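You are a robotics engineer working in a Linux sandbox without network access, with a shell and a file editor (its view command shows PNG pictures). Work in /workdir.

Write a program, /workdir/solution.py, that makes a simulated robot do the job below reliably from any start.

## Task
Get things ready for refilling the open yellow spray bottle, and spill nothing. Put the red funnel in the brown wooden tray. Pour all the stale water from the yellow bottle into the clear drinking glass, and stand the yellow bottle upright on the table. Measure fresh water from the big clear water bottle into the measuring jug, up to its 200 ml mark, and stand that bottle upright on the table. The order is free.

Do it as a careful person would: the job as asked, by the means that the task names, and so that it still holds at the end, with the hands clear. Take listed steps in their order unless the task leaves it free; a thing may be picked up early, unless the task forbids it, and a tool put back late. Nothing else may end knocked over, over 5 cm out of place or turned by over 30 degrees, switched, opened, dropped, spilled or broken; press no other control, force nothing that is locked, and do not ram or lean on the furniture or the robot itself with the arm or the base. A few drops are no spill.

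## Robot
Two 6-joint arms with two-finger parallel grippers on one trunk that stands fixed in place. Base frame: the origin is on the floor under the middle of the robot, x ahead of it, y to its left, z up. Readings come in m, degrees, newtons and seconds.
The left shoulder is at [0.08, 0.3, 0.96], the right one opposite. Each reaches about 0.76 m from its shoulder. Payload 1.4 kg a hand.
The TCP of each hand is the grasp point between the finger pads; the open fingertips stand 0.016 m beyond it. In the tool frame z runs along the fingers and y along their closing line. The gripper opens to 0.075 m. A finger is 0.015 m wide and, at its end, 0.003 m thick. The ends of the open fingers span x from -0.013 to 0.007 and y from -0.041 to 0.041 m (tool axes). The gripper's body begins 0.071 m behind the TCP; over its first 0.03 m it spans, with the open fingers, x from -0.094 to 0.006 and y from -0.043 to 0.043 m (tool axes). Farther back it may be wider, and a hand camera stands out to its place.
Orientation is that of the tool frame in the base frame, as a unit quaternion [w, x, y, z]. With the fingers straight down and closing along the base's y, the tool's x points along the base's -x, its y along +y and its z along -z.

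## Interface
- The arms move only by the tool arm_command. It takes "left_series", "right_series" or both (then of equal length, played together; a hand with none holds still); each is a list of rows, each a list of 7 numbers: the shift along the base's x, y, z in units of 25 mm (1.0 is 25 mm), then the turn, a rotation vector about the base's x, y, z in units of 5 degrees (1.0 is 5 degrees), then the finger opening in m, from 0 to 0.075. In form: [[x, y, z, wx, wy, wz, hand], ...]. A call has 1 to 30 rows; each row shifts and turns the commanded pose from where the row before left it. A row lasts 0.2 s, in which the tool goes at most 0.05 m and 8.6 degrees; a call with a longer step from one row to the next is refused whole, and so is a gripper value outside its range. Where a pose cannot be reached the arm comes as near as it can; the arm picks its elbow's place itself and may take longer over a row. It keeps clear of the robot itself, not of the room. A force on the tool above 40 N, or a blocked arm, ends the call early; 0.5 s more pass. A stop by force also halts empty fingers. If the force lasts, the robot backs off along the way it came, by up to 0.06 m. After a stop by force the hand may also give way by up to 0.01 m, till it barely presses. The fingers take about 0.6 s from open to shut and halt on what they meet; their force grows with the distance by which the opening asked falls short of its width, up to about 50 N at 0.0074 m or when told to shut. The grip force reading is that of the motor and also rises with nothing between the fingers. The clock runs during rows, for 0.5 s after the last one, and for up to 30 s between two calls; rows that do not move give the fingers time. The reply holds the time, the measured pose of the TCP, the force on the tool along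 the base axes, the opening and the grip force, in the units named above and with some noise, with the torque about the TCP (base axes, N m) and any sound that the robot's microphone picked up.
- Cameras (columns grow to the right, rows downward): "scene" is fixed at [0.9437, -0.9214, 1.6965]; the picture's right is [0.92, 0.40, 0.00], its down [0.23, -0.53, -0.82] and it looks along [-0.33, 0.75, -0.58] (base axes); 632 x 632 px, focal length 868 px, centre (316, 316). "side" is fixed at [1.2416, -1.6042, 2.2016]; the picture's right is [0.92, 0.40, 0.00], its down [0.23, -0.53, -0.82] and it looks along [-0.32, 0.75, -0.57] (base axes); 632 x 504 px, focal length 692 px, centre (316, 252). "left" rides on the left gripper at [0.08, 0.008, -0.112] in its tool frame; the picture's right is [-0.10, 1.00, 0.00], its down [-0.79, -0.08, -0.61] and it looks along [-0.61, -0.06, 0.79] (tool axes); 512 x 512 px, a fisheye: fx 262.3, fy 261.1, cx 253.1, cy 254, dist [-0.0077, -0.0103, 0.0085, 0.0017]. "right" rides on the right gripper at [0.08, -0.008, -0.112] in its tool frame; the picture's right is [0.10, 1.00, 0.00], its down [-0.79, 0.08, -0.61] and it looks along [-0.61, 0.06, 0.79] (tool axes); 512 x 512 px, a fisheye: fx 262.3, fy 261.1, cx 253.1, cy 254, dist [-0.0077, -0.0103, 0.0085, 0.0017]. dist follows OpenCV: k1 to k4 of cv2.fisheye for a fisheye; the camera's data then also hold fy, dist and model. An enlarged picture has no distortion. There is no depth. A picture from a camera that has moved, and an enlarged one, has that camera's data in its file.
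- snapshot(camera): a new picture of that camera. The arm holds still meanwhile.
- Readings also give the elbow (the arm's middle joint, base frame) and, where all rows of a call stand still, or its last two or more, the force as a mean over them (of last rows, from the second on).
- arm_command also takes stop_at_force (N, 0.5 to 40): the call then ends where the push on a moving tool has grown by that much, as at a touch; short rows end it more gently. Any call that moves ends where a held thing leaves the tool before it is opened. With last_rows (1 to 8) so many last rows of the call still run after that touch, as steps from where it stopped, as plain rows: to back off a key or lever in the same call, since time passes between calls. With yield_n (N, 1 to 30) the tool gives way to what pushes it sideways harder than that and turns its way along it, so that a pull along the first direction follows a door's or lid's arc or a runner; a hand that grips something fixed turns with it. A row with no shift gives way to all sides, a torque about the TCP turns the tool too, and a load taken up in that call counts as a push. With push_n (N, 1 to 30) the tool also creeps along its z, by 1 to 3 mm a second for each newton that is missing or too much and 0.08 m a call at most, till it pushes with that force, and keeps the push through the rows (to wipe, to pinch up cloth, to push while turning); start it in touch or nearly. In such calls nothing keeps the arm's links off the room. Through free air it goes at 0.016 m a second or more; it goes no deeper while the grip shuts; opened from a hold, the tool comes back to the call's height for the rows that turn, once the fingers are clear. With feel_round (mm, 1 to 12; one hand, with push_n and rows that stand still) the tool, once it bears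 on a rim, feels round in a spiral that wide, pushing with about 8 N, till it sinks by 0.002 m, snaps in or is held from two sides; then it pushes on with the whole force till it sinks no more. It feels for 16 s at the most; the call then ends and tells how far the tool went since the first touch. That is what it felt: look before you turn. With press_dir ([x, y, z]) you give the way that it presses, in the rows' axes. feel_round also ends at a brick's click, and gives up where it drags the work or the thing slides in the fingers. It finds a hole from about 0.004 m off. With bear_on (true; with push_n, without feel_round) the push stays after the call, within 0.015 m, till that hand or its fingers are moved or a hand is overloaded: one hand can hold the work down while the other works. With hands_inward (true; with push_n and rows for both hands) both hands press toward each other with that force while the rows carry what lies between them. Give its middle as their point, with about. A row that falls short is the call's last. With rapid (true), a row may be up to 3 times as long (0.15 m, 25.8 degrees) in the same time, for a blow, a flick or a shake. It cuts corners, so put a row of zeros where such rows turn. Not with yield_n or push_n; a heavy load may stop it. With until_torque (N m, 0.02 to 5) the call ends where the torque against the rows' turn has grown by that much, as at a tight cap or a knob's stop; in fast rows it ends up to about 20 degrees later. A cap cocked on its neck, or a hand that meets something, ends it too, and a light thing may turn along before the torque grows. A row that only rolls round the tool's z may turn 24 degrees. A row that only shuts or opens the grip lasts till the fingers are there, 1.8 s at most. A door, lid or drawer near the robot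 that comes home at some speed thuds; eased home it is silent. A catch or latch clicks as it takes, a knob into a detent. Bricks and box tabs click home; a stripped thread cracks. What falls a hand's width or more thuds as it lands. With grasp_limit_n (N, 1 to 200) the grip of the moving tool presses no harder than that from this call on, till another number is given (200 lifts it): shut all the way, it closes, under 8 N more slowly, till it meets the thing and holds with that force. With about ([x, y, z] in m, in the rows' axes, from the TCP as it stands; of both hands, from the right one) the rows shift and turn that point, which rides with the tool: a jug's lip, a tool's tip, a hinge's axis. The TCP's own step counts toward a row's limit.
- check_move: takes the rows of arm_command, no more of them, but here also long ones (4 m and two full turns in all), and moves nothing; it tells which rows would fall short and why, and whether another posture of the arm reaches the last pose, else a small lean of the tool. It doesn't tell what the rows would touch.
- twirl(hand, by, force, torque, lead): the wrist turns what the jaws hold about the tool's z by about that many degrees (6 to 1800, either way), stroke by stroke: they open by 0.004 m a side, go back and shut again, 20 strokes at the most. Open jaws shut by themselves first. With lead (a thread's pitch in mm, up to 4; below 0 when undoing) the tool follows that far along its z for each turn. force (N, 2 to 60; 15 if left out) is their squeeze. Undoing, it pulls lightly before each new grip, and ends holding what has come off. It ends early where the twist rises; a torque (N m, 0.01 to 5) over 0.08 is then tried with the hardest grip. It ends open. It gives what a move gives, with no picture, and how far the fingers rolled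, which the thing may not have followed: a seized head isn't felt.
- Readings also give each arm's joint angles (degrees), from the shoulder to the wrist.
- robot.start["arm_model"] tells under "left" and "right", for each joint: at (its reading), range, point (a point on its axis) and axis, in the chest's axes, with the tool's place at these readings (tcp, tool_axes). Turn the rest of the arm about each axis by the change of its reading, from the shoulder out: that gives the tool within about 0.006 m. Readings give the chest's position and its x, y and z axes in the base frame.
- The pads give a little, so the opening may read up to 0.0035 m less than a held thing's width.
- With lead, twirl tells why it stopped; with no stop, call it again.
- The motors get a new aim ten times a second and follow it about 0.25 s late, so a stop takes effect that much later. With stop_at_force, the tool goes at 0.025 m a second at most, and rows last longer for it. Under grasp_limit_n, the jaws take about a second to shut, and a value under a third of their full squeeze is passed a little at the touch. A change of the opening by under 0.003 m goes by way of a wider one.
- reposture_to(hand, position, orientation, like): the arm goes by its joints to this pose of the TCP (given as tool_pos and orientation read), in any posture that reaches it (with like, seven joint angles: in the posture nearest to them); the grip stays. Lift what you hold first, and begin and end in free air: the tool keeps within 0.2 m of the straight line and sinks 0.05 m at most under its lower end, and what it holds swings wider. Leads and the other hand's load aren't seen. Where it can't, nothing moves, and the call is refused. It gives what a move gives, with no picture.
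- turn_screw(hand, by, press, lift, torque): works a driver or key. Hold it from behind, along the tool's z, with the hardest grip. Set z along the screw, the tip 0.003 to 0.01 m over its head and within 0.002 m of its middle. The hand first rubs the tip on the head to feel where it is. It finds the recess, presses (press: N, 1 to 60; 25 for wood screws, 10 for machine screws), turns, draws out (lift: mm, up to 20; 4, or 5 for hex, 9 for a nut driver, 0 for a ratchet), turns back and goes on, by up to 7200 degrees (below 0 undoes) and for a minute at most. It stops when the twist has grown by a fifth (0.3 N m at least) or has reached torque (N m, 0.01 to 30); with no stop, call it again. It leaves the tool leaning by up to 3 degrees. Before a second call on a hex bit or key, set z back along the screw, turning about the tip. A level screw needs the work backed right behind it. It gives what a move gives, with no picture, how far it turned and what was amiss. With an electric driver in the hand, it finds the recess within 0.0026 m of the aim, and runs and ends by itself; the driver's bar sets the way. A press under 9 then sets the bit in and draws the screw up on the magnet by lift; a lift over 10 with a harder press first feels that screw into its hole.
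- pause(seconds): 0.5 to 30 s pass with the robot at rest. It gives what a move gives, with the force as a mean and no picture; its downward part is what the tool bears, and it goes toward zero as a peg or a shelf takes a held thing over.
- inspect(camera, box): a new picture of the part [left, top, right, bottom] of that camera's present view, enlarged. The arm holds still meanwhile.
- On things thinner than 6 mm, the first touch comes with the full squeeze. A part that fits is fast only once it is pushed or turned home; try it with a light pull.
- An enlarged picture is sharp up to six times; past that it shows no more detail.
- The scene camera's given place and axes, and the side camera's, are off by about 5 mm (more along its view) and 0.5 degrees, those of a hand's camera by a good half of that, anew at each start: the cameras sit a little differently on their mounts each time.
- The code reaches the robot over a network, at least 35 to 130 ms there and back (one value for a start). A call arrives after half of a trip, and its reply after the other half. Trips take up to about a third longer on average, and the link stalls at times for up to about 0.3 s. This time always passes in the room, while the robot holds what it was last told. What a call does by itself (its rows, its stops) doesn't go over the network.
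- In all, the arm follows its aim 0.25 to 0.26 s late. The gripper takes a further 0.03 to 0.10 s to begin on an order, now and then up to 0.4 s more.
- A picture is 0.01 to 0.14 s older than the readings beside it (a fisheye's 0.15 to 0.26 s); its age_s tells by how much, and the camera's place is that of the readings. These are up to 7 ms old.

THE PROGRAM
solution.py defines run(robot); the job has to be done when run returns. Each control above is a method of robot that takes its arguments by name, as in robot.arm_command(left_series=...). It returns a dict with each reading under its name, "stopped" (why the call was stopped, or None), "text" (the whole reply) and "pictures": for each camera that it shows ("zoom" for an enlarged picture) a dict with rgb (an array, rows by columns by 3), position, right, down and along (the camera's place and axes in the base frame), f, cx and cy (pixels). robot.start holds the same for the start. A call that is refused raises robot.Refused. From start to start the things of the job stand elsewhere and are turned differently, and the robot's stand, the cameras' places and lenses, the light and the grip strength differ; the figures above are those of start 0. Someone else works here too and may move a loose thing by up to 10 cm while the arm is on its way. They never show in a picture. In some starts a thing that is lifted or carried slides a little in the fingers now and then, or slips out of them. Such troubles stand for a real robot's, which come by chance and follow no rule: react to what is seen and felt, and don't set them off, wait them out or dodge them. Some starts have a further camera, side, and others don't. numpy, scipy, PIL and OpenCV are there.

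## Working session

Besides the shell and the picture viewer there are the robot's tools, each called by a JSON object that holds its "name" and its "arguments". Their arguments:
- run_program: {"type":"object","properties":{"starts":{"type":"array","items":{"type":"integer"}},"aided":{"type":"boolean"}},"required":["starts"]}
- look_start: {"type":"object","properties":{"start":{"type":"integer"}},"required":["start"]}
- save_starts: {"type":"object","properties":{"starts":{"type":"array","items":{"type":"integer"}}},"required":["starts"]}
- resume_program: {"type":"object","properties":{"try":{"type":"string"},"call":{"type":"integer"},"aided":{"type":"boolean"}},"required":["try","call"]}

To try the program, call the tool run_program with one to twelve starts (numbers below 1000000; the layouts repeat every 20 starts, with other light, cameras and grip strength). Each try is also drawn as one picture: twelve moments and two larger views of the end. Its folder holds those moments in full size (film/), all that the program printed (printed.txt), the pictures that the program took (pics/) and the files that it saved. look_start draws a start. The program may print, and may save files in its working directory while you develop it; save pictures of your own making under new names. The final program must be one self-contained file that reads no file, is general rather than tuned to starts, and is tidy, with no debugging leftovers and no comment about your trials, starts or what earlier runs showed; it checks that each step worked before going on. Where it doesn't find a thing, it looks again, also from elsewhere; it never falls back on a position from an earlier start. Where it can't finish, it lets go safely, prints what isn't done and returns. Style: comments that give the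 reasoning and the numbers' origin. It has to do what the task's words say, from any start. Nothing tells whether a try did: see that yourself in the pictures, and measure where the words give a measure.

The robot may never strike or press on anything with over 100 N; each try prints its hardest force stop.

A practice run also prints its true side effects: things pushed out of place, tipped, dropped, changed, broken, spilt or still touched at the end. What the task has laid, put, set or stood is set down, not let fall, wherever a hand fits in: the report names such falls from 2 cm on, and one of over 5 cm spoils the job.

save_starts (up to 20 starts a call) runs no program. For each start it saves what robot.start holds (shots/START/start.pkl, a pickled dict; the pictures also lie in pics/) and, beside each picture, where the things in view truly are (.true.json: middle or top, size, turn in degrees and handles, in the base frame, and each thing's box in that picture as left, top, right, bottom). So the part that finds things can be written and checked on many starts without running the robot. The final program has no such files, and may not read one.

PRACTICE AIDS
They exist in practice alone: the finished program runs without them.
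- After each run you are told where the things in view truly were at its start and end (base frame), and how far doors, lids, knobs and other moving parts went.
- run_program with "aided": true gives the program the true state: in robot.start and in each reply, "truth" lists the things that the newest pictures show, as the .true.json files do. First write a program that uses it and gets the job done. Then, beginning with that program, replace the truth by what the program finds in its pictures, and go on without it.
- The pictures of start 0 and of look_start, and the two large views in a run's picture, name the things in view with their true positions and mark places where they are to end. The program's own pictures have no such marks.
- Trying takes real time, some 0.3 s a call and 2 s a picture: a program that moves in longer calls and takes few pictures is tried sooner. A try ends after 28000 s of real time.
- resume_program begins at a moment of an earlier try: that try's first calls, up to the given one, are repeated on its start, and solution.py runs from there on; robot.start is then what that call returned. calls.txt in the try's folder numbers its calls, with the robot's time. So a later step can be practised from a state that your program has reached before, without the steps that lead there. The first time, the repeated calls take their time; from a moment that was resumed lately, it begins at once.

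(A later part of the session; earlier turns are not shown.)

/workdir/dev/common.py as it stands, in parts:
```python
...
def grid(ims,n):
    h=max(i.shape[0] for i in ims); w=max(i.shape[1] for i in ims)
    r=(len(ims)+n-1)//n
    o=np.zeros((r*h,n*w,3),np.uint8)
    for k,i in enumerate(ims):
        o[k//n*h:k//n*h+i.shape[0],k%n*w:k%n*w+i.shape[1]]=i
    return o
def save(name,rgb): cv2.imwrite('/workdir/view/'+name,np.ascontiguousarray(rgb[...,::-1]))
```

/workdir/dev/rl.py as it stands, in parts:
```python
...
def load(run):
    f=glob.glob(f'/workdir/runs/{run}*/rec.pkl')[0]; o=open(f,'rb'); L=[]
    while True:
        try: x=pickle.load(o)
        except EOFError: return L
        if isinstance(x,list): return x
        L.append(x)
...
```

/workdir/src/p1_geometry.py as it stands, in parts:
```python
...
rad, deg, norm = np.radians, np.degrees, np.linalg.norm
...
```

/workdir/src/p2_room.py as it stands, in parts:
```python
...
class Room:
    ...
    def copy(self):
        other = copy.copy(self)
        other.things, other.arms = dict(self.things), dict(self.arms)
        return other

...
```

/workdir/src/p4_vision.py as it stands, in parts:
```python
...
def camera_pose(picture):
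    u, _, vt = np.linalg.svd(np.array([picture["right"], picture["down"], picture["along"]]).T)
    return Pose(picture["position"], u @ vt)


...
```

```bash
cd /workdir; cat src/p7_gauge.py; grep -n "def work" -B2 -A50 src/p8_job.py
```

```text
# ---------------------------------------------------------------------------
# Reading a level: the waterline is a circle on the inner wall, at the same height all round.
# ---------------------------------------------------------------------------

WALL = 0.0024  # thickness of the jug's and the glass's walls, and of the jug's floor
MARK = 0.0294  # height of the jug's 200 ml mark
# The levels that are tried; lower down, the ring of the foot gets in the way.
LEVELS = {"jug": np.arange(0.012, 0.055, 0.0002), "glass": np.arange(0.016, 0.07, 0.0002)}


def millilitres(level):
    return 1e6 * np.pi * (SHAPES["jug"].radius((level + WALL) / 2) - WALL) ** 2 * (level - WALL)


def waterline(vessel, eye, levels):
    """Points on the inner wall at each level: the side nearer the eye, then the far side."""
    toward = np.arctan2(*(eye - vessel.p)[1::-1])
    spokes, levels = heading(toward + rad(np.r_[-64:65:2, 116:245:2])), np.reshape(levels, (-1, 1, 1))
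    return vessel.p + spokes * (vessel.shape.radius(levels) - WALL) + UP * levels, spokes


def outlook(eye, vessel, screens):
    """How well a level can be read from there: the share in sight, less from steep above."""
    dip = np.arcsin(unit(eye - vessel.p)[2])
    return in_sight(eye, waterline(vessel, eye, MARK)[0][0], *screens).mean() * np.interp(dip, rad([45, 72]), (1, 0))


def watch_posts(room, watcher, vessel, pouring):
    """Postures from which the idle hand sees the vessel while the other pours, best first."""
    azimuth, dip, away, roll = combinations(AZIMUTHS[::2], rad([28, 36, 44]), (0.3, 0.38, 0.46), rad([-50, 0, 50]))
    R = pointing(azimuth, dip + rad(6)) @ about(2, roll)
    eyes = vessel.p + UP * MARK - pointing(azimuth, dip)[..., 2] * away[:, None]
    q = np.vstack([watcher.posture, watcher.solve(Pose(eyes - R @ watcher.mount.p, R))])
    room = room.copy()
    room.arms = {OTHER[watcher.side]: joined(pouring)}
    q = q[(room.gap(watcher, q) > 0.045) & (leeway(q) > rad(6)) | (np.arange(len(q)) == 0)]
    screens, value = hindrances(room, vessel, pouring[-2:]), []
    for posture in q:
        camera = watcher.forward(posture) @ watcher.mount
        centres, radii = body(watcher, posture)
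        own = centres[np.r_[0:CAMERA.start, FINGERS]], radii[np.r_[0:CAMERA.start, FINGERS]]
        framed = unit(vessel.p - camera.p) @ camera.R[:, 2] > 0.6
        value.append(framed * outlook(camera.p, vessel, joined([screens, own])) - 0.5 * travel(posture, watcher.posture))
    return q[np.argsort(value)[::-1]]


class Gauge:
    """Reads the level in a vessel through the cameras that see it best; the watching hand has to stay where it is."""

    def __init__(self, eyes, views, vessel, pouring, empty):
        self.eyes, self.vessel, self.levels = eyes, vessel, LEVELS[vessel.name]
        self.screens = hindrances(eyes.room, vessel, [pouring])
        rated = [(outlook(view.camera.p, vessel, joined([*view.screens.values(), self.screens])), view)
                 for view in views if view.frames(vessel.p)]
        rated.sort(key=lambda pair: -pair[0])
        self.views = [view for rating, view in rated if rating > 0.2]
        if not self.views:
            raise Trouble(f"no camera sees into the {vessel.name}")
        # Whatever looks like a waterline in the empty vessel is none.
        self.blanks = [np.maximum(self.evidence(view), 0) if empty else 0 for view in self.views]

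    def evidence(self, view):
        """For each level, how clearly a new picture shows a waterline there; chance gives about 1.

        Above the line the picture is yellower; it is darker on the near wall and brighter on the far one.
        """
        vessel = self.vessel
        closer = self.eyes.enlarge(view, vessel.p + UP * 0.45 * vessel.shape.height, 0.7 * vessel.shape.height)
        closer.screens["clear things"] = self.screens
        # A waiting arm creeps by some millimetres, as the pictures' data tell; the vessel's outline gives the rest.
        closer.camera = view.camera @ camera_pose(view.lens).inv() @ camera_pose(closer.lens)
        fit([(closer, vessel)], {closer.camera: [0.003] * 3 + [0.01] * 3}, 0.007 if view.name in SIGN else 0.004)
        rating, share = closer.agreement(vessel)
        if rating < ABSENT / 2 and share > 0.1:
            raise Moved(f"the {vessel.name} is gone from under the bottle")
        points, spokes = waterline(vessel, closer.camera.p, self.levels)
        across = facing(points, np.cross(UP, spokes), closer.camera.p, UP) * max(0.0007, 1.5 * closer.pixel(vessel.p))
        brighter, yellower, redder = np.moveaxis(closer.sample(points + across) - closer.sample(points - across), -1, 0)
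        votes = np.tanh((np.repeat([-1, 1], len(spokes) // 2) * brighter + yellower) / 0.05)
        seen = closer.sees(points[len(points) // 2])
        return (votes * seen * (np.abs(redder) < 0.1)).sum(1) / np.sqrt(seen.sum() + 1)  # the scale is printed in red

    def read(self, cameras=4):
        """The level, or None if no waterline shows."""
        used = [self.evidence(view) - blank for view, blank in zip(self.views[:cameras], self.blanks)]
        total = np.sum(used, 0) / np.sqrt(len(used))
        best = total.argmax()
        weight = np.maximum(total - 0.6 * total[best], 0) * (np.abs(self.levels - self.levels[best]) < 0.003)
        return weight @ self.levels / weight.sum() if total[best] > 2.3 else None
367-        return False
368-
369:    def work(self):
370-        """Go through what is left to do, several times if need be, and report."""
371-        for _ in range(5):
372-            for name in TASKS:
373-                if not self.done(name) and not self.attempt(self.do, name):
374-                    self.attempt(self.clear_hands)
375-            self.attempt(self.clear_hands)
376-            if all(map(self.done, TASKS)):
377-                break
378-        for arm in self.holding():
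379-            self.attempt(self.give_up, arm)
380-        for name, task in TASKS.items():
381-            print(f"{'Done' if self.done(name) else 'Not done'}: {task}.")
382-        print(f"The jug holds about {self.amount:.0f} ml.")
383-
384-
385-def run(robot):
386-    job = Job(robot)
387-    job.attempt(job.prepare)
388-    job.work()
```

```bash
cd /workdir; export OMP_NUM_THREADS=1; cat > dev/ck2.py <<'EOF'
# last enlarged pictures of the jug in clean runs (the gauge's pictures are the longest series of like zooms)
import sys,glob,json,collections; from common import *
from PIL import Image
ims=[]
for run in sys.argv[1:]:
    fs=sorted(glob.glob(f'/workdir/runs/{run}/pics/*_zoom.json'),key=lambda f:int(os.path.basename(f).split('_')[0]))
    D=[(f,json.load(open(f))) for f in fs]
    hand=[(f,d) for f,d in D if d['position'][2]<1.45]
    pick=hand[-1] if hand else D[-1]
    # the hand may also have watched the glass: take the last series with red print in it
    def red(f):
        a=np.array(Image.open(f[:-5]+'.png').convert('RGB')).astype(float); h,w=a.shape[:2]
        return a
    groups=collections.defaultdict(list)
    for f,d in hand: groups[tuple(np.round(np.array(d['along'])/0.15).astype(int))].append((f,d))
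    if groups: pick=max(groups.values(),key=len)[-1]
    n=int(os.path.basename(pick[0]).split('_')[0])
    later=[(f,d) for f,d in hand if np.linalg.norm(np.array(d['position'])-pick[1]['position'])<0.03]
    if later: pick=later[-1]
    im=cv2.resize(red(pick[0]),(480,480),interpolation=cv2.INTER_CUBIC)
    lo,hi=np.percentile(im,(1,99.5)); im=np.clip((im-lo)/(hi-lo)*255,0,255).astype(np.uint8).copy()
    cv2.putText(im,run[4:]+' '+os.path.basename(pick[0])[:3],(4,18),0,.6,(0,255,0),2); ims.append(im)
save('a.png',grid(ims,4 if len(ims)>6 else 3))
EOF
cd dev; python ck2.py $(cd ../runs; ls -d 035_* | grep -v 136)
```

```text
(no output)
```

View /workdir/view/a.png

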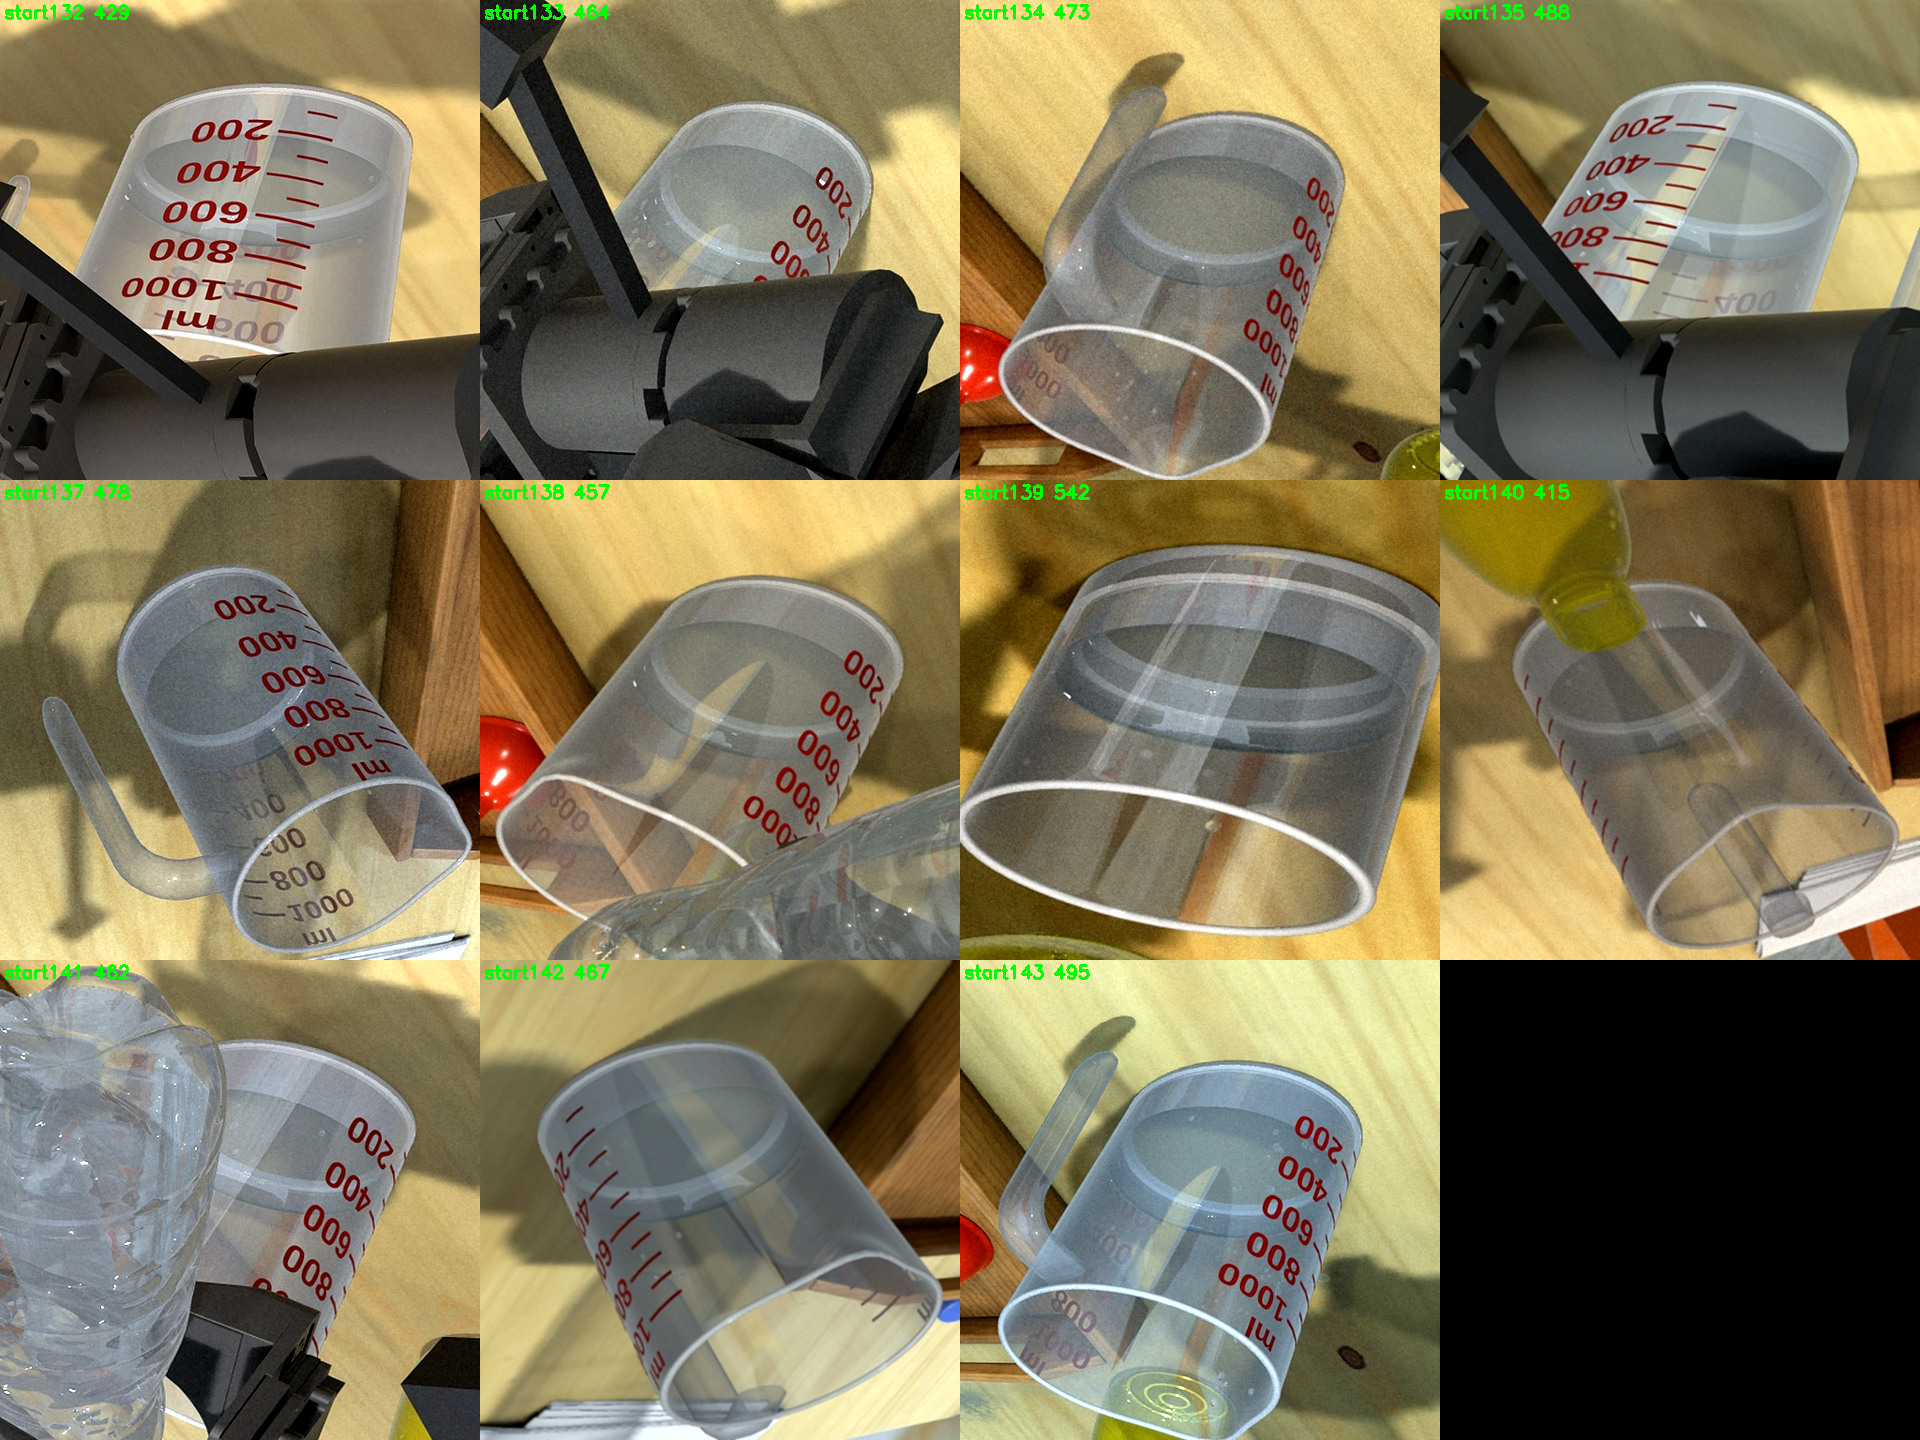

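{"name": "run_program", "arguments": {"starts": [144,145,146,147,148,149,150,151,155,156]}}

```text
start 144: the program ran to its end; ended at 430 s after 500 calls; force stops 0; side effects: none; picture: runs/036_start144/film.png
truly, at the start (base frame, m): funnel middle [0.276, 0.087, 0.782], turned -116.0 degrees; tray top [0.73, 0.04, 0.759], turned -90.0 degrees; yellow spray bottle middle [0.626, 0.316, 0.827], turned -107.0 degrees; tumbler middle [0.393, 0.239, 0.796], turned -68.0 degrees; pine table top [0.578, 0.25, 0.75], turned -90.0 degrees; big water bottle middle [0.473, -0.169, 0.908], turned -2.0 degrees; measuring jug middle [0.519, 0.026, 0.822], turned -101.0 degrees; sponge middle [0.56, 0.45, 0.766]; paper towel middle [0.629, -0.349, 0.757], its own corners [[0.542, -0.284, 0.754], [0.541, -0.286, 0.755], [0.735, -0.329, 0.757], [0.735, -0.328, 0.756]], 54% lying open; paper towel middle [0.628, -0.347, 0.755], its own corners [[0.541, -0.283, 0.752], [0.541, -0.283, 0.753], [0.734, -0.326, 0.755], [0.734, -0.326, 0.755]], 54% lying open; paper towel middle [0.636, -0.333, 0.751], its own corners [[0.576, -0.271, 0.75], [0.576, -0.271, 0.751], [0.72, -0.311, 0.751], [0.72, -0.311, 0.75]], 54% lying open; paper towel middle [0.637, -0.335, 0.752], its own corners [[0.575, -0.273, 0.752], [0.575, -0.274, 0.752], [0.722, -0.313, 0.752], [0.722, -0.313, 0.751]], 55% lying open; paper towel middle [0.642, -0.346, 0.754], its own corners [[0.568, -0.28, 0.754], [0.568, -0.28, 0.755], [0.74, -0.327, 0.754], [0.74, -0.327, 0.753]], 54% lying open; paper towel middle [0.644, -0.344, 0.753], its own corners [[0.572, -0.275, 0.753], [0.572, -0.275, 0.753], [0.742, -0.33, 0.751], [0.742, -0.329, 0.75]], 54% lying open; teaspoon middle [0.555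, 0.59, 0.757], turned -82.0 degrees; hand mirror middle [0.69, 0.53, 0.756], turned -86.0 degrees
truly, at the end (base frame, m): funnel middle [0.727, 0.093, 0.791], turned -51.0 degrees; tray top [0.73, 0.04, 0.759], turned -90.0 degrees; yellow spray bottle middle [0.635, 0.318, 0.827], turned -108.0 degrees; tumbler middle [0.393, 0.239, 0.796], turned -68.0 degrees; pine table top [0.578, 0.25, 0.75], turned -90.0 degrees; big water bottle middle [0.466, -0.172, 0.908], turned -16.0 degrees; measuring jug middle [0.519, 0.026, 0.822], turned -101.0 degrees
truly, parts that move: blue sprayer nozzle turns from 0 (shut) to 180 (open) degrees: 180 at the start, 180 to 180 on the way, 180 at the end; blue sprayer trigger turns from 0 (shut) to 24 (open) degrees: -0 at the start, -0 to -0 on the way, -0 at the end; yellow sprayer nozzle turns from 0 (shut) to 180 (open) degrees: 180 at the start, 180 to 180 on the way, 180 at the end; yellow sprayer trigger turns from 0 (shut) to 24 (open) degrees: -0 at the start, -0 to -0 on the way, -0 at the end
Done: putting the funnel in the tray.
Done: emptying the yellow bottle into the glass and standing it up.
Done: measuring 200 ml into the jug and standing the big bottle up.
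The jug holds about 198 ml.

start 145: the program ran to its end; ended at 456 s after 540 calls; force stops 0; side effects: none; picture: runs/036_start145/film.png
truly, at the start (base frame, m): funnel middle [0.354, -0.039, 0.782], turned 8.0 degrees; tray top [0.73, -0.01, 0.759], turned -90.0 degrees; yellow spray bottle middle [0.548, 0.186, 0.827], turned 25.0 degrees; tumbler middle [0.394, 0.167, 0.796], turned -79.0 degrees; pine table top [0.578, 0.2, 0.75], turned -90.0 degrees; big water bottle middle [0.609, -0.257, 0.908], turned -155.0 degrees; measuring jug middle [0.53, -0.035, 0.822], turned -90.0 degrees; sponge middle [0.56, 0.4, 0.766]; paper towel middle [0.628, -0.397, 0.755], its own corners [[0.541, -0.333, 0.752], [0.541, -0.333, 0.753], [0.734, -0.376, 0.755], [0.734, -0.376, 0.755]], 54% lying open; paper towel middle [0.629, -0.399, 0.757], its own corners [[0.542, -0.334, 0.754], [0.541, -0.336, 0.755], [0.735, -0.379, 0.757], [0.735, -0.378, 0.756]], 54% lying open; paper towel middle [0.636, -0.383, 0.751], its own corners [[0.576, -0.321, 0.75], [0.576, -0.321, 0.751], [0.72, -0.361, 0.751], [0.72, -0.361, 0.75]], 54% lying open; paper towel middle [0.637, -0.385, 0.752], its own corners [[0.575, -0.323, 0.752], [0.575, -0.324, 0.752], [0.722, -0.363, 0.752], [0.722, -0.363, 0.751]], 55% lying open; paper towel middle [0.642, -0.396, 0.754], its own corners [[0.568, -0.33, 0.754], [0.568, -0.33, 0.755], [0.74, -0.377, 0.754], [0.74, -0.377, 0.753]], 54% lying open; paper towel middle [0.644, -0.394, 0.753], its own corners [[0.572, -0.325, 0.753], [0.572, -0.325, 0.753], [0.742, -0.38, 0.751], [0.742, -0.379, 0.75]], 54% lying open; teaspoon middle [0.555, 0.54, 0.757], turned -82.0 degrees; hand mirror middle [0.69, 0.48, 0.756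], turned -86.0 degrees
truly, at the end (base frame, m): funnel middle [0.696, -0.072, 0.791], turned -61.0 degrees; tray top [0.73, -0.01, 0.759], turned -90.0 degrees; yellow spray bottle middle [0.551, 0.186, 0.827], turned 25.0 degrees; tumbler middle [0.394, 0.167, 0.796], turned -79.0 degrees; pine table top [0.578, 0.2, 0.75], turned -90.0 degrees; big water bottle middle [0.612, -0.257, 0.908], turned -157.0 degrees; measuring jug middle [0.53, -0.035, 0.822], turned -90.0 degrees
truly, parts that move: blue sprayer nozzle turns from 0 (shut) to 180 (open) degrees: 180 at the start, 180 to 180 on the way, 180 at the end; blue sprayer trigger turns from 0 (shut) to 24 (open) degrees: -0 at the start, -0 to -0 on the way, -0 at the end; yellow sprayer trigger turns from 0 (shut) to 24 (open) degrees: -0 at the start, -0 to -0 on the way, -0 at the end; yellow sprayer nozzle turns from 0 (shut) to 180 (open) degrees: 180 at the start, 180 to 180 on the way, 180 at the end
Done: putting the funnel in the tray.
Done: emptying the yellow bottle into the glass and standing it up.
Done: measuring 200 ml into the jug and standing the big bottle up.
The jug holds about 199 ml.

start 146: the program ran to its end; ended at 476 s after 563 calls; force stops 0; side effects: none; picture: runs/036_start146/film.png
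truly, at the start (base frame, m): funnel middle [0.366, 0.018, 0.782], turned 172.0 degrees; tray top [0.73, 0.09, 0.759], turned -90.0 degrees; yellow spray bottle middle [0.538, 0.369, 0.827], turned 59.0 degrees; tumbler middle [0.327, 0.202, 0.796], turned -129.0 degrees; pine table top [0.578, 0.3, 0.75], turned -90.0 degrees; big water bottle middle [0.37, -0.142, 0.908], turned -161.0 degrees; measuring jug middle [0.523, 0.069, 0.822], turned -78.0 degrees; paper towel middle [0.629, -0.299, 0.757], its own corners [[0.542, -0.234, 0.754], [0.541, -0.236, 0.755], [0.735, -0.279, 0.757], [0.735, -0.278, 0.756]], 54% lying open; paper towel middle [0.628, -0.297, 0.755], its own corners [[0.541, -0.233, 0.752], [0.541, -0.233, 0.753], [0.734, -0.276, 0.755], [0.734, -0.276, 0.755]], 54% lying open; paper towel middle [0.636, -0.283, 0.751], its own corners [[0.576, -0.221, 0.75], [0.576, -0.221, 0.751], [0.72, -0.261, 0.751], [0.72, -0.261, 0.75]], 54% lying open; paper towel middle [0.637, -0.285, 0.752], its own corners [[0.575, -0.223, 0.752], [0.575, -0.224, 0.752], [0.722, -0.263, 0.752], [0.722, -0.263, 0.751]], 55% lying open; paper towel middle [0.642, -0.296, 0.754], its own corners [[0.568, -0.23, 0.754], [0.568, -0.23, 0.755], [0.74, -0.277, 0.754], [0.74, -0.277, 0.753]], 54% lying open; paper towel middle [0.644, -0.294, 0.753], its own corners [[0.572, -0.225, 0.753], [0.572, -0.225, 0.753], [0.742, -0.28, 0.751], [0.742, -0.279, 0.75]], 54% lying open; sponge middle [0.56, 0.5, 0.766]; teaspoon middle [0.555, 0.64, 0.757], turned -82.0 degrees; hand mirror middle [0.69, 0.58, 0.756], turned -86.0 degrees
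truly, at the end (base frame, m): funnel middle [0.714, 0.145, 0.791], turned -163.0 degrees; tray top [0.73, 0.09, 0.759], turned -90.0 degrees; yellow spray bottle middle [0.542, 0.37, 0.827], turned 57.0 degrees; tumbler middle [0.327, 0.202, 0.796], turned -129.0 degrees; pine table top [0.578, 0.3, 0.75], turned -90.0 degrees; big water bottle middle [0.374, -0.149, 0.908], turned -160.0 degrees; measuring jug middle [0.523, 0.069, 0.822], turned -78.0 degrees
truly, parts that move: blue sprayer nozzle turns from 0 (shut) to 180 (open) degrees: 180 at the start, 180 to 180 on the way, 180 at the end; blue sprayer trigger turns from 0 (shut) to 24 (open) degrees: -0 at the start, -0 to -0 on the way, -0 at the end; yellow sprayer trigger turns from 0 (shut) to 24 (open) degrees: -0 at the start, -0 to -0 on the way, -0 at the end; yellow sprayer nozzle turns from 0 (shut) to 180 (open) degrees: 180 at the start, 180 to 180 on the way, 180 at the end
Done: putting the funnel in the tray.
Done: emptying the yellow bottle into the glass and standing it up.
Done: measuring 200 ml into the jug and standing the big bottle up.
The jug holds about 200 ml.

start 147: the program ran to its end; ended at 445 s after 507 calls; force stops 0; side effects: none; picture: runs/036_start147/film.png
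truly, at the start (base frame, m): funnel middle [0.281, 0.034, 0.782], turned 80.0 degrees; tray top [0.73, 0.04, 0.759], turned -90.0 degrees; yellow spray bottle middle [0.494, 0.303, 0.827], turned 17.0 degrees; tumbler middle [0.307, 0.217, 0.796], turned -13.0 degrees; pine table top [0.578, 0.25, 0.75], turned -90.0 degrees; big water bottle middle [0.451, -0.2, 0.908], turned -60.0 degrees; measuring jug middle [0.527, 0.033, 0.822], turned -93.0 degrees; sponge middle [0.56, 0.45, 0.766]; paper towel middle [0.629, -0.349, 0.757], its own corners [[0.542, -0.284, 0.754], [0.541, -0.286, 0.755], [0.735, -0.329, 0.757], [0.735, -0.328, 0.756]], 54% lying open; paper towel middle [0.628, -0.347, 0.755], its own corners [[0.541, -0.283, 0.752], [0.541, -0.283, 0.753], [0.734, -0.326, 0.755], [0.734, -0.326, 0.755]], 54% lying open; paper towel middle [0.636, -0.333, 0.751], its own corners [[0.576, -0.271, 0.75], [0.576, -0.271, 0.751], [0.72, -0.311, 0.751], [0.72, -0.311, 0.75]], 54% lying open; paper towel middle [0.637, -0.335, 0.752], its own corners [[0.575, -0.273, 0.752], [0.575, -0.274, 0.752], [0.722, -0.313, 0.752], [0.722, -0.313, 0.751]], 55% lying open; paper towel middle [0.642, -0.346, 0.754], its own corners [[0.568, -0.28, 0.754], [0.568, -0.28, 0.755], [0.74, -0.327, 0.754], [0.74, -0.327, 0.753]], 54% lying open; paper towel middle [0.644, -0.344, 0.753], its own corners [[0.572, -0.275, 0.753], [0.572, -0.275, 0.753], [0.742, -0.33, 0.751], [0.742, -0.329, 0.75]], 54% lying open; teaspoon middle [0.555, 0.59, 0.757], turned -82.0 degrees; hand mirror middle [0.69, 0.53, 0.756], turned -86.0 degrees
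truly, at the end (base frame, m): funnel middle [0.719, 0.099, 0.791], turned -175.0 degrees; tray top [0.73, 0.04, 0.759], turned -90.0 degrees; yellow spray bottle middle [0.5, 0.304, 0.827], turned 17.0 degrees; tumbler middle [0.307, 0.217, 0.796], turned -13.0 degrees; pine table top [0.578, 0.25, 0.75], turned -90.0 degrees; big water bottle middle [0.453, -0.205, 0.908], turned -60.0 degrees; measuring jug middle [0.527, 0.033, 0.822], turned -93.0 degrees
truly, parts that move: blue sprayer nozzle turns from 0 (shut) to 180 (open) degrees: 180 at the start, 180 to 180 on the way, 180 at the end; blue sprayer trigger turns from 0 (shut) to 24 (open) degrees: -0 at the start, -0 to -0 on the way, -0 at the end; yellow sprayer nozzle turns from 0 (shut) to 180 (open) degrees: 180 at the start, 180 to 180 on the way, 180 at the end; yellow sprayer trigger turns from 0 (shut) to 24 (open) degrees: -0 at the start, -0 to -0 on the way, -0 at the end; kitchen scale tare button slides from 0 (shut) to 2 (open) mm: -0 at the start, -0 to -0 on the way, -0 at the end
Done: putting the funnel in the tray.
Done: emptying the yellow bottle into the glass and standing it up.
Done: measuring 200 ml into the jug and standing the big bottle up.
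The jug holds about 202 ml.

start 148: the program ran to its end; ended at 446 s after 483 calls; force stops 0; side effects: none; picture: runs/036_start148/film.png
truly, at the start (base frame, m): funnel middle [0.383, -0.017, 0.782], turned 125.0 degrees; tray top [0.721, -0.019, 0.759], turned -88.0 degrees; yellow spray bottle middle [0.526, 0.211, 0.827], turned 86.0 degrees; tumbler middle [0.397, 0.153, 0.796], turned -111.0 degrees; pine table top [0.578, 0.2, 0.75], turned -90.0 degrees; big water bottle middle [0.494, -0.22, 0.908], turned 5.0 degrees; measuring jug middle [0.524, 0.016, 0.822], turned 89.0 degrees; sponge middle [0.56, 0.4, 0.766]; teaspoon middle [0.555, 0.54, 0.757], turned -82.0 degrees; hand mirror middle [0.69, 0.48, 0.756], turned -86.0 degrees; paper towel middle [0.628, -0.397, 0.755], its own corners [[0.541, -0.333, 0.752], [0.541, -0.333, 0.753], [0.734, -0.376, 0.755], [0.734, -0.376, 0.755]], 54% lying open; paper towel middle [0.629, -0.399, 0.757], its own corners [[0.542, -0.334, 0.754], [0.541, -0.336, 0.755], [0.735, -0.379, 0.757], [0.735, -0.378, 0.756]], 54% lying open; paper towel middle [0.636, -0.383, 0.751], its own corners [[0.576, -0.321, 0.75], [0.576, -0.321, 0.751], [0.72, -0.361, 0.751], [0.72, -0.361, 0.75]], 54% lying open; paper towel middle [0.637, -0.385, 0.752], its own corners [[0.575, -0.323, 0.752], [0.575, -0.324, 0.752], [0.722, -0.363, 0.752], [0.722, -0.363, 0.751]], 55% lying open; paper towel middle [0.642, -0.396, 0.754], its own corners [[0.568, -0.33, 0.754], [0.568, -0.33, 0.755], [0.74, -0.377, 0.754], [0.74, -0.377, 0.753]], 54% lying open; paper towel middle [0.644, -0.394, 0.753], its own corners [[0.572, -0.325, 0.753], [0.572, -0.325, 0.753], [0.742, -0.38, 0.751], [0.742, -0.379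, 0.75]], 54% lying open
truly, at the end (base frame, m): funnel middle [0.698, 0.04, 0.791], turned 140.0 degrees; tray top [0.721, -0.019, 0.759], turned -88.0 degrees; yellow spray bottle middle [0.53, 0.206, 0.827], turned 86.0 degrees; tumbler middle [0.397, 0.153, 0.796], turned -111.0 degrees; pine table top [0.578, 0.2, 0.75], turned -90.0 degrees; big water bottle middle [0.488, -0.222, 0.908], turned -15.0 degrees; measuring jug middle [0.524, 0.016, 0.822], turned 89.0 degrees
truly, parts that move: blue sprayer nozzle turns from 0 (shut) to 180 (open) degrees: 180 at the start, 180 to 180 on the way, 180 at the end; blue sprayer trigger turns from 0 (shut) to 24 (open) degrees: -0 at the start, -0 to -0 on the way, -0 at the end; yellow sprayer trigger turns from 0 (shut) to 24 (open) degrees: -0 at the start, -0 to -0 on the way, -0 at the end; yellow sprayer nozzle turns from 0 (shut) to 180 (open) degrees: 180 at the start, 180 to 180 on the way, 180 at the end
Done: putting the funnel in the tray.
Done: emptying the yellow bottle into the glass and standing it up.
Done: measuring 200 ml into the jug and standing the big bottle up.
The jug holds about 203 ml.

start 149: the program ran to its end; ended at 585 s after 702 calls; force stops 0; side effects: none; picture: runs/036_start149/film.png
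truly, at the start (base frame, m): funnel middle [0.518, -0.133, 0.782], turned -47.0 degrees; tray top [0.735, 0.226, 0.759], turned -45.0 degrees; yellow spray bottle middle [0.436, 0.24, 0.827], turned -160.0 degrees; tumbler middle [0.433, -0.045, 0.796], turned 98.0 degrees; pine table top [0.479, 0.267, 0.75], turned -45.0 degrees; big water bottle middle [0.745, -0.088, 0.908], turned -87.0 degrees; measuring jug middle [0.611, 0.067, 0.822], turned -45.0 degrees; sponge middle [0.325, 0.396, 0.766]; teaspoon middle [0.223, 0.491, 0.757], turned -37.0 degrees; hand mirror middle [0.361, 0.544, 0.756], turned -41.0 degrees; yellow sprayer nozzle middle [0.42, 0.598, 0.764], turned to 180.0 degrees (shut 0.0, open 180.0); yellow sprayer trigger middle [0.404, 0.614, 0.787], turned to -0.0 degrees (shut 0.0, open 24.0); spray head middle [0.358, 0.66, 0.823], turned 135.0 degrees; seed tray middle [0.113, 0.651, 0.772], turned -42.0 degrees
truly, at the end (base frame, m): funnel middle [0.694, 0.257, 0.791], turned -1.0 degrees; tray top [0.735, 0.226, 0.759], turned -45.0 degrees; yellow spray bottle middle [0.438, 0.244, 0.827], turned -160.0 degrees; tumbler middle [0.433, -0.045, 0.796], turned 98.0 degrees; pine table top [0.479, 0.267, 0.75], turned -45.0 degrees; big water bottle middle [0.749, -0.084, 0.908], turned -89.0 degrees; measuring jug middle [0.611, 0.067, 0.822], turned -45.0 degrees; sponge middle [0.325, 0.396, 0.766]; teaspoon middle [0.223, 0.491, 0.757], turned -37.0 degrees; hand mirror middle [0.361, 0.544, 0.756], turned -41.0 degrees
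truly, parts that move: yellow sprayer nozzle turns from 0 (shut) to 180 (open) degrees: 180 at the start, 180 to 180 on the way, 180 at the end; yellow sprayer trigger turns from 0 (shut) to 24 (open) degrees: -0 at the start, -0 to -0 on the way, -0 at the end; blue sprayer nozzle turns from 0 (shut) to 180 (open) degrees: 180 at the start, 180 to 180 on the way, 180 at the end; blue sprayer trigger turns from 0 (shut) to 24 (open) degrees: -0 at the start, -0 to -0 on the way, -0 at the end
Trouble: the jug can't be seen under the bottle.
Done: putting the funnel in the tray.
Done: emptying the yellow bottle into the glass and standing it up.
Done: measuring 200 ml into the jug and standing the big bottle up.
The jug holds about 196 ml.

start 150: the program ran to its end; ended at 462 s after 611 calls; force stops 0; side effects: none; picture: runs/036_start150/film.png
truly, at the start (base frame, m): funnel middle [0.291, -0.058, 0.782], turned 43.0 degrees; tray top [0.73, 0.09, 0.759], turned -90.0 degrees; yellow spray bottle middle [0.499, 0.215, 0.827], turned -15.0 degrees; tumbler middle [0.284, 0.194, 0.796], turned 141.0 degrees; pine table top [0.578, 0.3, 0.75], turned -90.0 degrees; big water bottle middle [0.519, -0.109, 0.908], turned -20.0 degrees; measuring jug middle [0.49, 0.066, 0.822], turned -15.0 degrees; paper towel middle [0.629, -0.299, 0.757], its own corners [[0.542, -0.234, 0.754], [0.541, -0.236, 0.755], [0.735, -0.279, 0.757], [0.735, -0.278, 0.756]], 54% lying open; paper towel middle [0.628, -0.297, 0.755], its own corners [[0.541, -0.233, 0.752], [0.541, -0.233, 0.753], [0.734, -0.276, 0.755], [0.734, -0.276, 0.755]], 54% lying open; paper towel middle [0.636, -0.283, 0.751], its own corners [[0.576, -0.221, 0.75], [0.576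, -0.221, 0.751], [0.72, -0.261, 0.751], [0.72, -0.261, 0.75]], 54% lying open; paper towel middle [0.637, -0.285, 0.752], its own corners [[0.575, -0.223, 0.752], [0.575, -0.224, 0.752], [0.722, -0.263, 0.752], [0.722, -0.263, 0.751]], 55% lying open; paper towel middle [0.642, -0.296, 0.754], its own corners [[0.568, -0.23, 0.754], [0.568, -0.23, 0.755], [0.74, -0.277, 0.754], [0.74, -0.277, 0.753]], 54% lying open; paper towel middle [0.644, -0.294, 0.753], its own corners [[0.572, -0.225, 0.753], [0.572, -0.225, 0.753], [0.742, -0.28, 0.751], [0.742, -0.279, 0.75]], 54% lying open; sponge middle [0.56, 0.5, 0.766]; teaspoon middle [0.555, 0.64, 0.757], turned -82.0 degrees; hand mirror middle [0.69, 0.58, 0.756], turned -86.0 degrees
truly, at the end (base frame, m): funnel middle [0.69, 0.152, 0.791], turned 111.0 degrees; tray top [0.73, 0.09, 0.759], turned -90.0 degrees; yellow spray bottle middle [0.502, 0.213, 0.827], turned -14.0 degrees; tumbler middle [0.284, 0.194, 0.796], turned 141.0 degrees; pine table top [0.578, 0.3, 0.75], turned -90.0 degrees; big water bottle middle [0.522, -0.108, 0.908], turned -21.0 degrees; measuring jug middle [0.49, 0.066, 0.822], turned -15.0 degrees
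truly, parts that move: blue sprayer nozzle turns from 0 (shut) to 180 (open) degrees: 180 at the start, 180 to 180 on the way, 180 at the end; blue sprayer trigger turns from 0 (shut) to 24 (open) degrees: -0 at the start, -0 to -0 on the way, -0 at the end; yellow sprayer trigger turns from 0 (shut) to 24 (open) degrees: -0 at the start, -0 to -0 on the way, -0 at the end
Done: putting the funnel in the tray.
Done: emptying the yellow bottle into the glass and standing it up.
Done: measuring 200 ml into the jug and standing the big bottle up.
The jug holds about 197 ml.

start 151: the program ran to its end; ended at 430 s after 511 calls; force stops 0; side effects: none; picture: runs/036_start151/film.png
truly, at the start (base frame, m): funnel middle [0.347, -0.131, 0.782], turned 2.0 degrees; tray top [0.73, 0.04, 0.759], turned -90.0 degrees; yellow spray bottle middle [0.438, 0.33, 0.827], turned -149.0 degrees; tumbler middle [0.379, 0.177, 0.796], turned 48.0 degrees; pine table top [0.578, 0.25, 0.75], turned -90.0 degrees; big water bottle middle [0.405, -0.242, 0.908], turned -81.0 degrees; measuring jug middle [0.53, 0.015, 0.822], turned -90.0 degrees; paper towel middle [0.629, -0.349, 0.757], its own corners [[0.542, -0.284, 0.754], [0.541, -0.286, 0.755], [0.735, -0.329, 0.757], [0.735, -0.328, 0.756]], 54% lying open; paper towel middle [0.628, -0.347, 0.755], its own corners [[0.541, -0.283, 0.752], [0.541, -0.283, 0.753], [0.734, -0.326, 0.755], [0.734, -0.326, 0.755]], 54% lying open; paper towel middle [0.636, -0.333, 0.751], its own corners [[0.576, -0.271, 0.75], [0.576, -0.271, 0.751], [0.72, -0.311, 0.751], [0.72, -0.311, 0.75]], 54% lying open; paper towel middle [0.637, -0.335, 0.752], its own corners [[0.575, -0.273, 0.752], [0.575, -0.274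, 0.752], [0.722, -0.313, 0.752], [0.722, -0.313, 0.751]], 55% lying open; paper towel middle [0.642, -0.346, 0.754], its own corners [[0.568, -0.28, 0.754], [0.568, -0.28, 0.755], [0.74, -0.327, 0.754], [0.74, -0.327, 0.753]], 54% lying open; paper towel middle [0.644, -0.344, 0.753], its own corners [[0.572, -0.275, 0.753], [0.572, -0.275, 0.753], [0.742, -0.33, 0.751], [0.742, -0.329, 0.75]], 54% lying open; sponge middle [0.56, 0.45, 0.766]; bottle cap middle [0.8, -0.2, 0.759], turned -90.0 degrees; teaspoon middle [0.555, 0.59, 0.757], turned -82.0 degrees
truly, at the end (base frame, m): funnel middle [0.723, 0.1, 0.791], turned 40.0 degrees; tray top [0.73, 0.04, 0.759], turned -90.0 degrees; yellow spray bottle middle [0.439, 0.327, 0.827], turned -149.0 degrees; tumbler middle [0.379, 0.177, 0.796], turned 48.0 degrees; pine table top [0.578, 0.25, 0.75], turned -90.0 degrees; big water bottle middle [0.406, -0.246, 0.908], turned -83.0 degrees; measuring jug middle [0.53, 0.015, 0.822], turned -90.0 degrees
truly, parts that move: blue sprayer nozzle turns from 0 (shut) to 180 (open) degrees: 180 at the start, 180 to 180 on the way, 180 at the end; blue sprayer trigger turns from 0 (shut) to 24 (open) degrees: -0 at the start, -0 to -0 on the way, -0 at the end; yellow sprayer nozzle turns from 0 (shut) to 180 (open) degrees: 180 at the start, 180 to 180 on the way, 180 at the end; yellow sprayer trigger turns from 0 (shut) to 24 (open) degrees: -0 at the start, -0 to -0 on the way, -0 at the end
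Done: putting the funnel in the tray.
Done: emptying the yellow bottle into the glass and standing it up.
Done: measuring 200 ml into the jug and standing the big bottle up.
The jug holds about 198 ml.

start 155: the program ran to its end; ended at 488 s after 506 calls; force stops 0; side effects: none; picture: runs/036_start155/film.png
truly, at the start (base frame, m): funnel middle [0.328, -0.085, 0.782], turned 168.0 degrees; tray top [0.68, 0.04, 0.759], turned -90.0 degrees; yellow spray bottle middle [0.601, 0.296, 0.827], turned -116.0 degrees; tumbler middle [0.297, 0.147, 0.796], turned 92.0 degrees; pine table top [0.528, 0.25, 0.75], turned -90.0 degrees; big water bottle middle [0.389, -0.231, 0.908], turned 35.0 degrees; measuring jug middle [0.458, 0.073, 0.822], turned 179.0 degrees; paper towel middle [0.579, -0.349, 0.757], its own corners [[0.492, -0.284, 0.754], [0.491, -0.286, 0.755], [0.685, -0.329, 0.757], [0.685, -0.328, 0.756]], 54% lying open; paper towel middle [0.578, -0.347, 0.755], its own corners [[0.491, -0.283, 0.752], [0.491, -0.283, 0.753], [0.684, -0.326, 0.755], [0.684, -0.326, 0.755]], 54% lying open; paper towel middle [0.587, -0.335, 0.752], its own corners [[0.525, -0.273, 0.752], [0.525, -0.274, 0.752], [0.672, -0.313, 0.752], [0.672, -0.313, 0.751]], 55% lying open; paper towel middle [0.586, -0.333, 0.751], its own corners [[0.526, -0.271, 0.75], [0.526, -0.271, 0.751], [0.67, -0.311, 0.751], [0.67, -0.311, 0.75]], 54% lying open; paper towel middle [0.592, -0.346, 0.754], its own corners [[0.518, -0.28, 0.754], [0.518, -0.28, 0.755], [0.69, -0.327, 0.754], [0.69, -0.327, 0.753]], 54% lying open; paper towel middle [0.594, -0.344, 0.753], its own corners [[0.522, -0.275, 0.753], [0.522, -0.275, 0.753], [0.692, -0.33, 0.751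], [0.692, -0.329, 0.75]], 54% lying open; sponge middle [0.51, 0.45, 0.766]; bottle cap middle [0.75, -0.2, 0.759], turned -90.0 degrees; teaspoon middle [0.505, 0.59, 0.757], turned -82.0 degrees
truly, at the end (base frame, m): funnel middle [0.667, -0.014, 0.791], turned 130.0 degrees; tray top [0.68, 0.04, 0.759], turned -90.0 degrees; yellow spray bottle middle [0.606, 0.296, 0.827], turned -115.0 degrees; tumbler middle [0.297, 0.147, 0.796], turned 92.0 degrees; pine table top [0.528, 0.25, 0.75], turned -90.0 degrees; big water bottle middle [0.388, -0.235, 0.908], turned 31.0 degrees; measuring jug middle [0.458, 0.073, 0.822], turned 179.0 degrees
truly, parts that move: blue sprayer nozzle turns from 0 (shut) to 180 (open) degrees: 180 at the start, 180 to 180 on the way, 180 at the end; blue sprayer trigger turns from 0 (shut) to 24 (open) degrees: -0 at the start, -0 to -0 on the way, -0 at the end; yellow sprayer trigger turns from 0 (shut) to 24 (open) degrees: -0 at the start, -0 to -0 on the way, -0 at the end; yellow sprayer nozzle turns from 0 (shut) to 180 (open) degrees: 180 at the start, 180 to 180 on the way, 180 at the end
Planning anew: the funnel did not stay in place.
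Done: putting the funnel in the tray.
Done: emptying the yellow bottle into the glass and standing it up.
Done: measuring 200 ml into the jug and standing the big bottle up.
The jug holds about 196 ml.

start 156: the program ran to its end; ended at 627 s after 728 calls; force stops 0; side effects: none; picture: runs/036_start156/film.png
truly, at the start (base frame, m): funnel middle [0.23, 0.039, 0.782], turned -94.0 degrees; tray top [0.68, 0.04, 0.759], turned -90.0 degrees; yellow spray bottle middle [0.491, 0.29, 0.827], turned 2.0 degrees; tumbler middle [0.281, 0.204, 0.796], turned 127.0 degrees; pine table top [0.528, 0.25, 0.75], turned -90.0 degrees; big water bottle middle [0.318, -0.132, 0.908], turned 177.0 degrees; measuring jug middle [0.465, -0.002, 0.822], turned -109.0 degrees; sponge middle [0.51, 0.45, 0.766]; paper towel middle [0.579, -0.349, 0.757], its own corners [[0.492, -0.284, 0.754], [0.491, -0.286, 0.755], [0.685, -0.329, 0.757], [0.685, -0.328, 0.756]], 54% lying open; paper towel middle [0.578, -0.347, 0.755], its own corners [[0.491, -0.283, 0.752], [0.491, -0.283, 0.753], [0.684, -0.326, 0.755], [0.684, -0.326, 0.755]], 54% lying open; paper towel middle [0.586, -0.333, 0.751], its own corners [[0.526, -0.271, 0.75], [0.526, -0.271, 0.751], [0.67, -0.311, 0.751], [0.67, -0.311, 0.75]], 54% lying open; paper towel middle [0.587, -0.335, 0.752], its own corners [[0.525, -0.273, 0.752], [0.525, -0.274, 0.752], [0.672, -0.313, 0.752], [0.672, -0.313, 0.751]], 55% lying open; paper towel middle [0.592, -0.346, 0.754], its own corners [[0.518, -0.28, 0.754], [0.518, -0.28, 0.755], [0.69, -0.327, 0.754], [0.69, -0.327, 0.753]], 54% lying open; paper towel middle [0.594, -0.344, 0.753], its own corners [[0.522, -0.275, 0.753], [0.522,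 -0.275, 0.753], [0.692, -0.33, 0.751], [0.692, -0.329, 0.75]], 54% lying open; teaspoon middle [0.505, 0.59, 0.757], turned -82.0 degrees; hand mirror middle [0.64, 0.53, 0.756], turned -86.0 degrees
truly, at the end (base frame, m): funnel middle [0.652, 0.1, 0.791], turned 19.0 degrees; tray top [0.68, 0.04, 0.759], turned -90.0 degrees; yellow spray bottle middle [0.505, 0.291, 0.827], turned 2.0 degrees; tumbler middle [0.281, 0.204, 0.796], turned 127.0 degrees; pine table top [0.528, 0.25, 0.75], turned -90.0 degrees; big water bottle middle [0.323, -0.133, 0.908], turned 179.0 degrees; measuring jug middle [0.465, -0.002, 0.822], turned -109.0 degrees
truly, parts that move: blue sprayer nozzle turns from 0 (shut) to 180 (open) degrees: 180 at the start, 180 to 180 on the way, 180 at the end; blue sprayer trigger turns from 0 (shut) to 24 (open) degrees: -0 at the start, -0 to -0 on the way, -0 at the end; yellow sprayer trigger turns from 0 (shut) to 24 (open) degrees: -0 at the start, -0 to -0 on the way, -0 at the end; yellow sprayer nozzle turns from 0 (shut) to 180 (open) degrees: 180 at the start, 180 to 180 on the way, 180 at the end
Trouble: the water was not seen to come to rest in the glass.
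Done: putting the funnel in the tray.
Done: emptying the yellow bottle into the glass and standing it up.
Done: measuring 200 ml into the jug and standing the big bottle up.
The jug holds about 201 ml.
```

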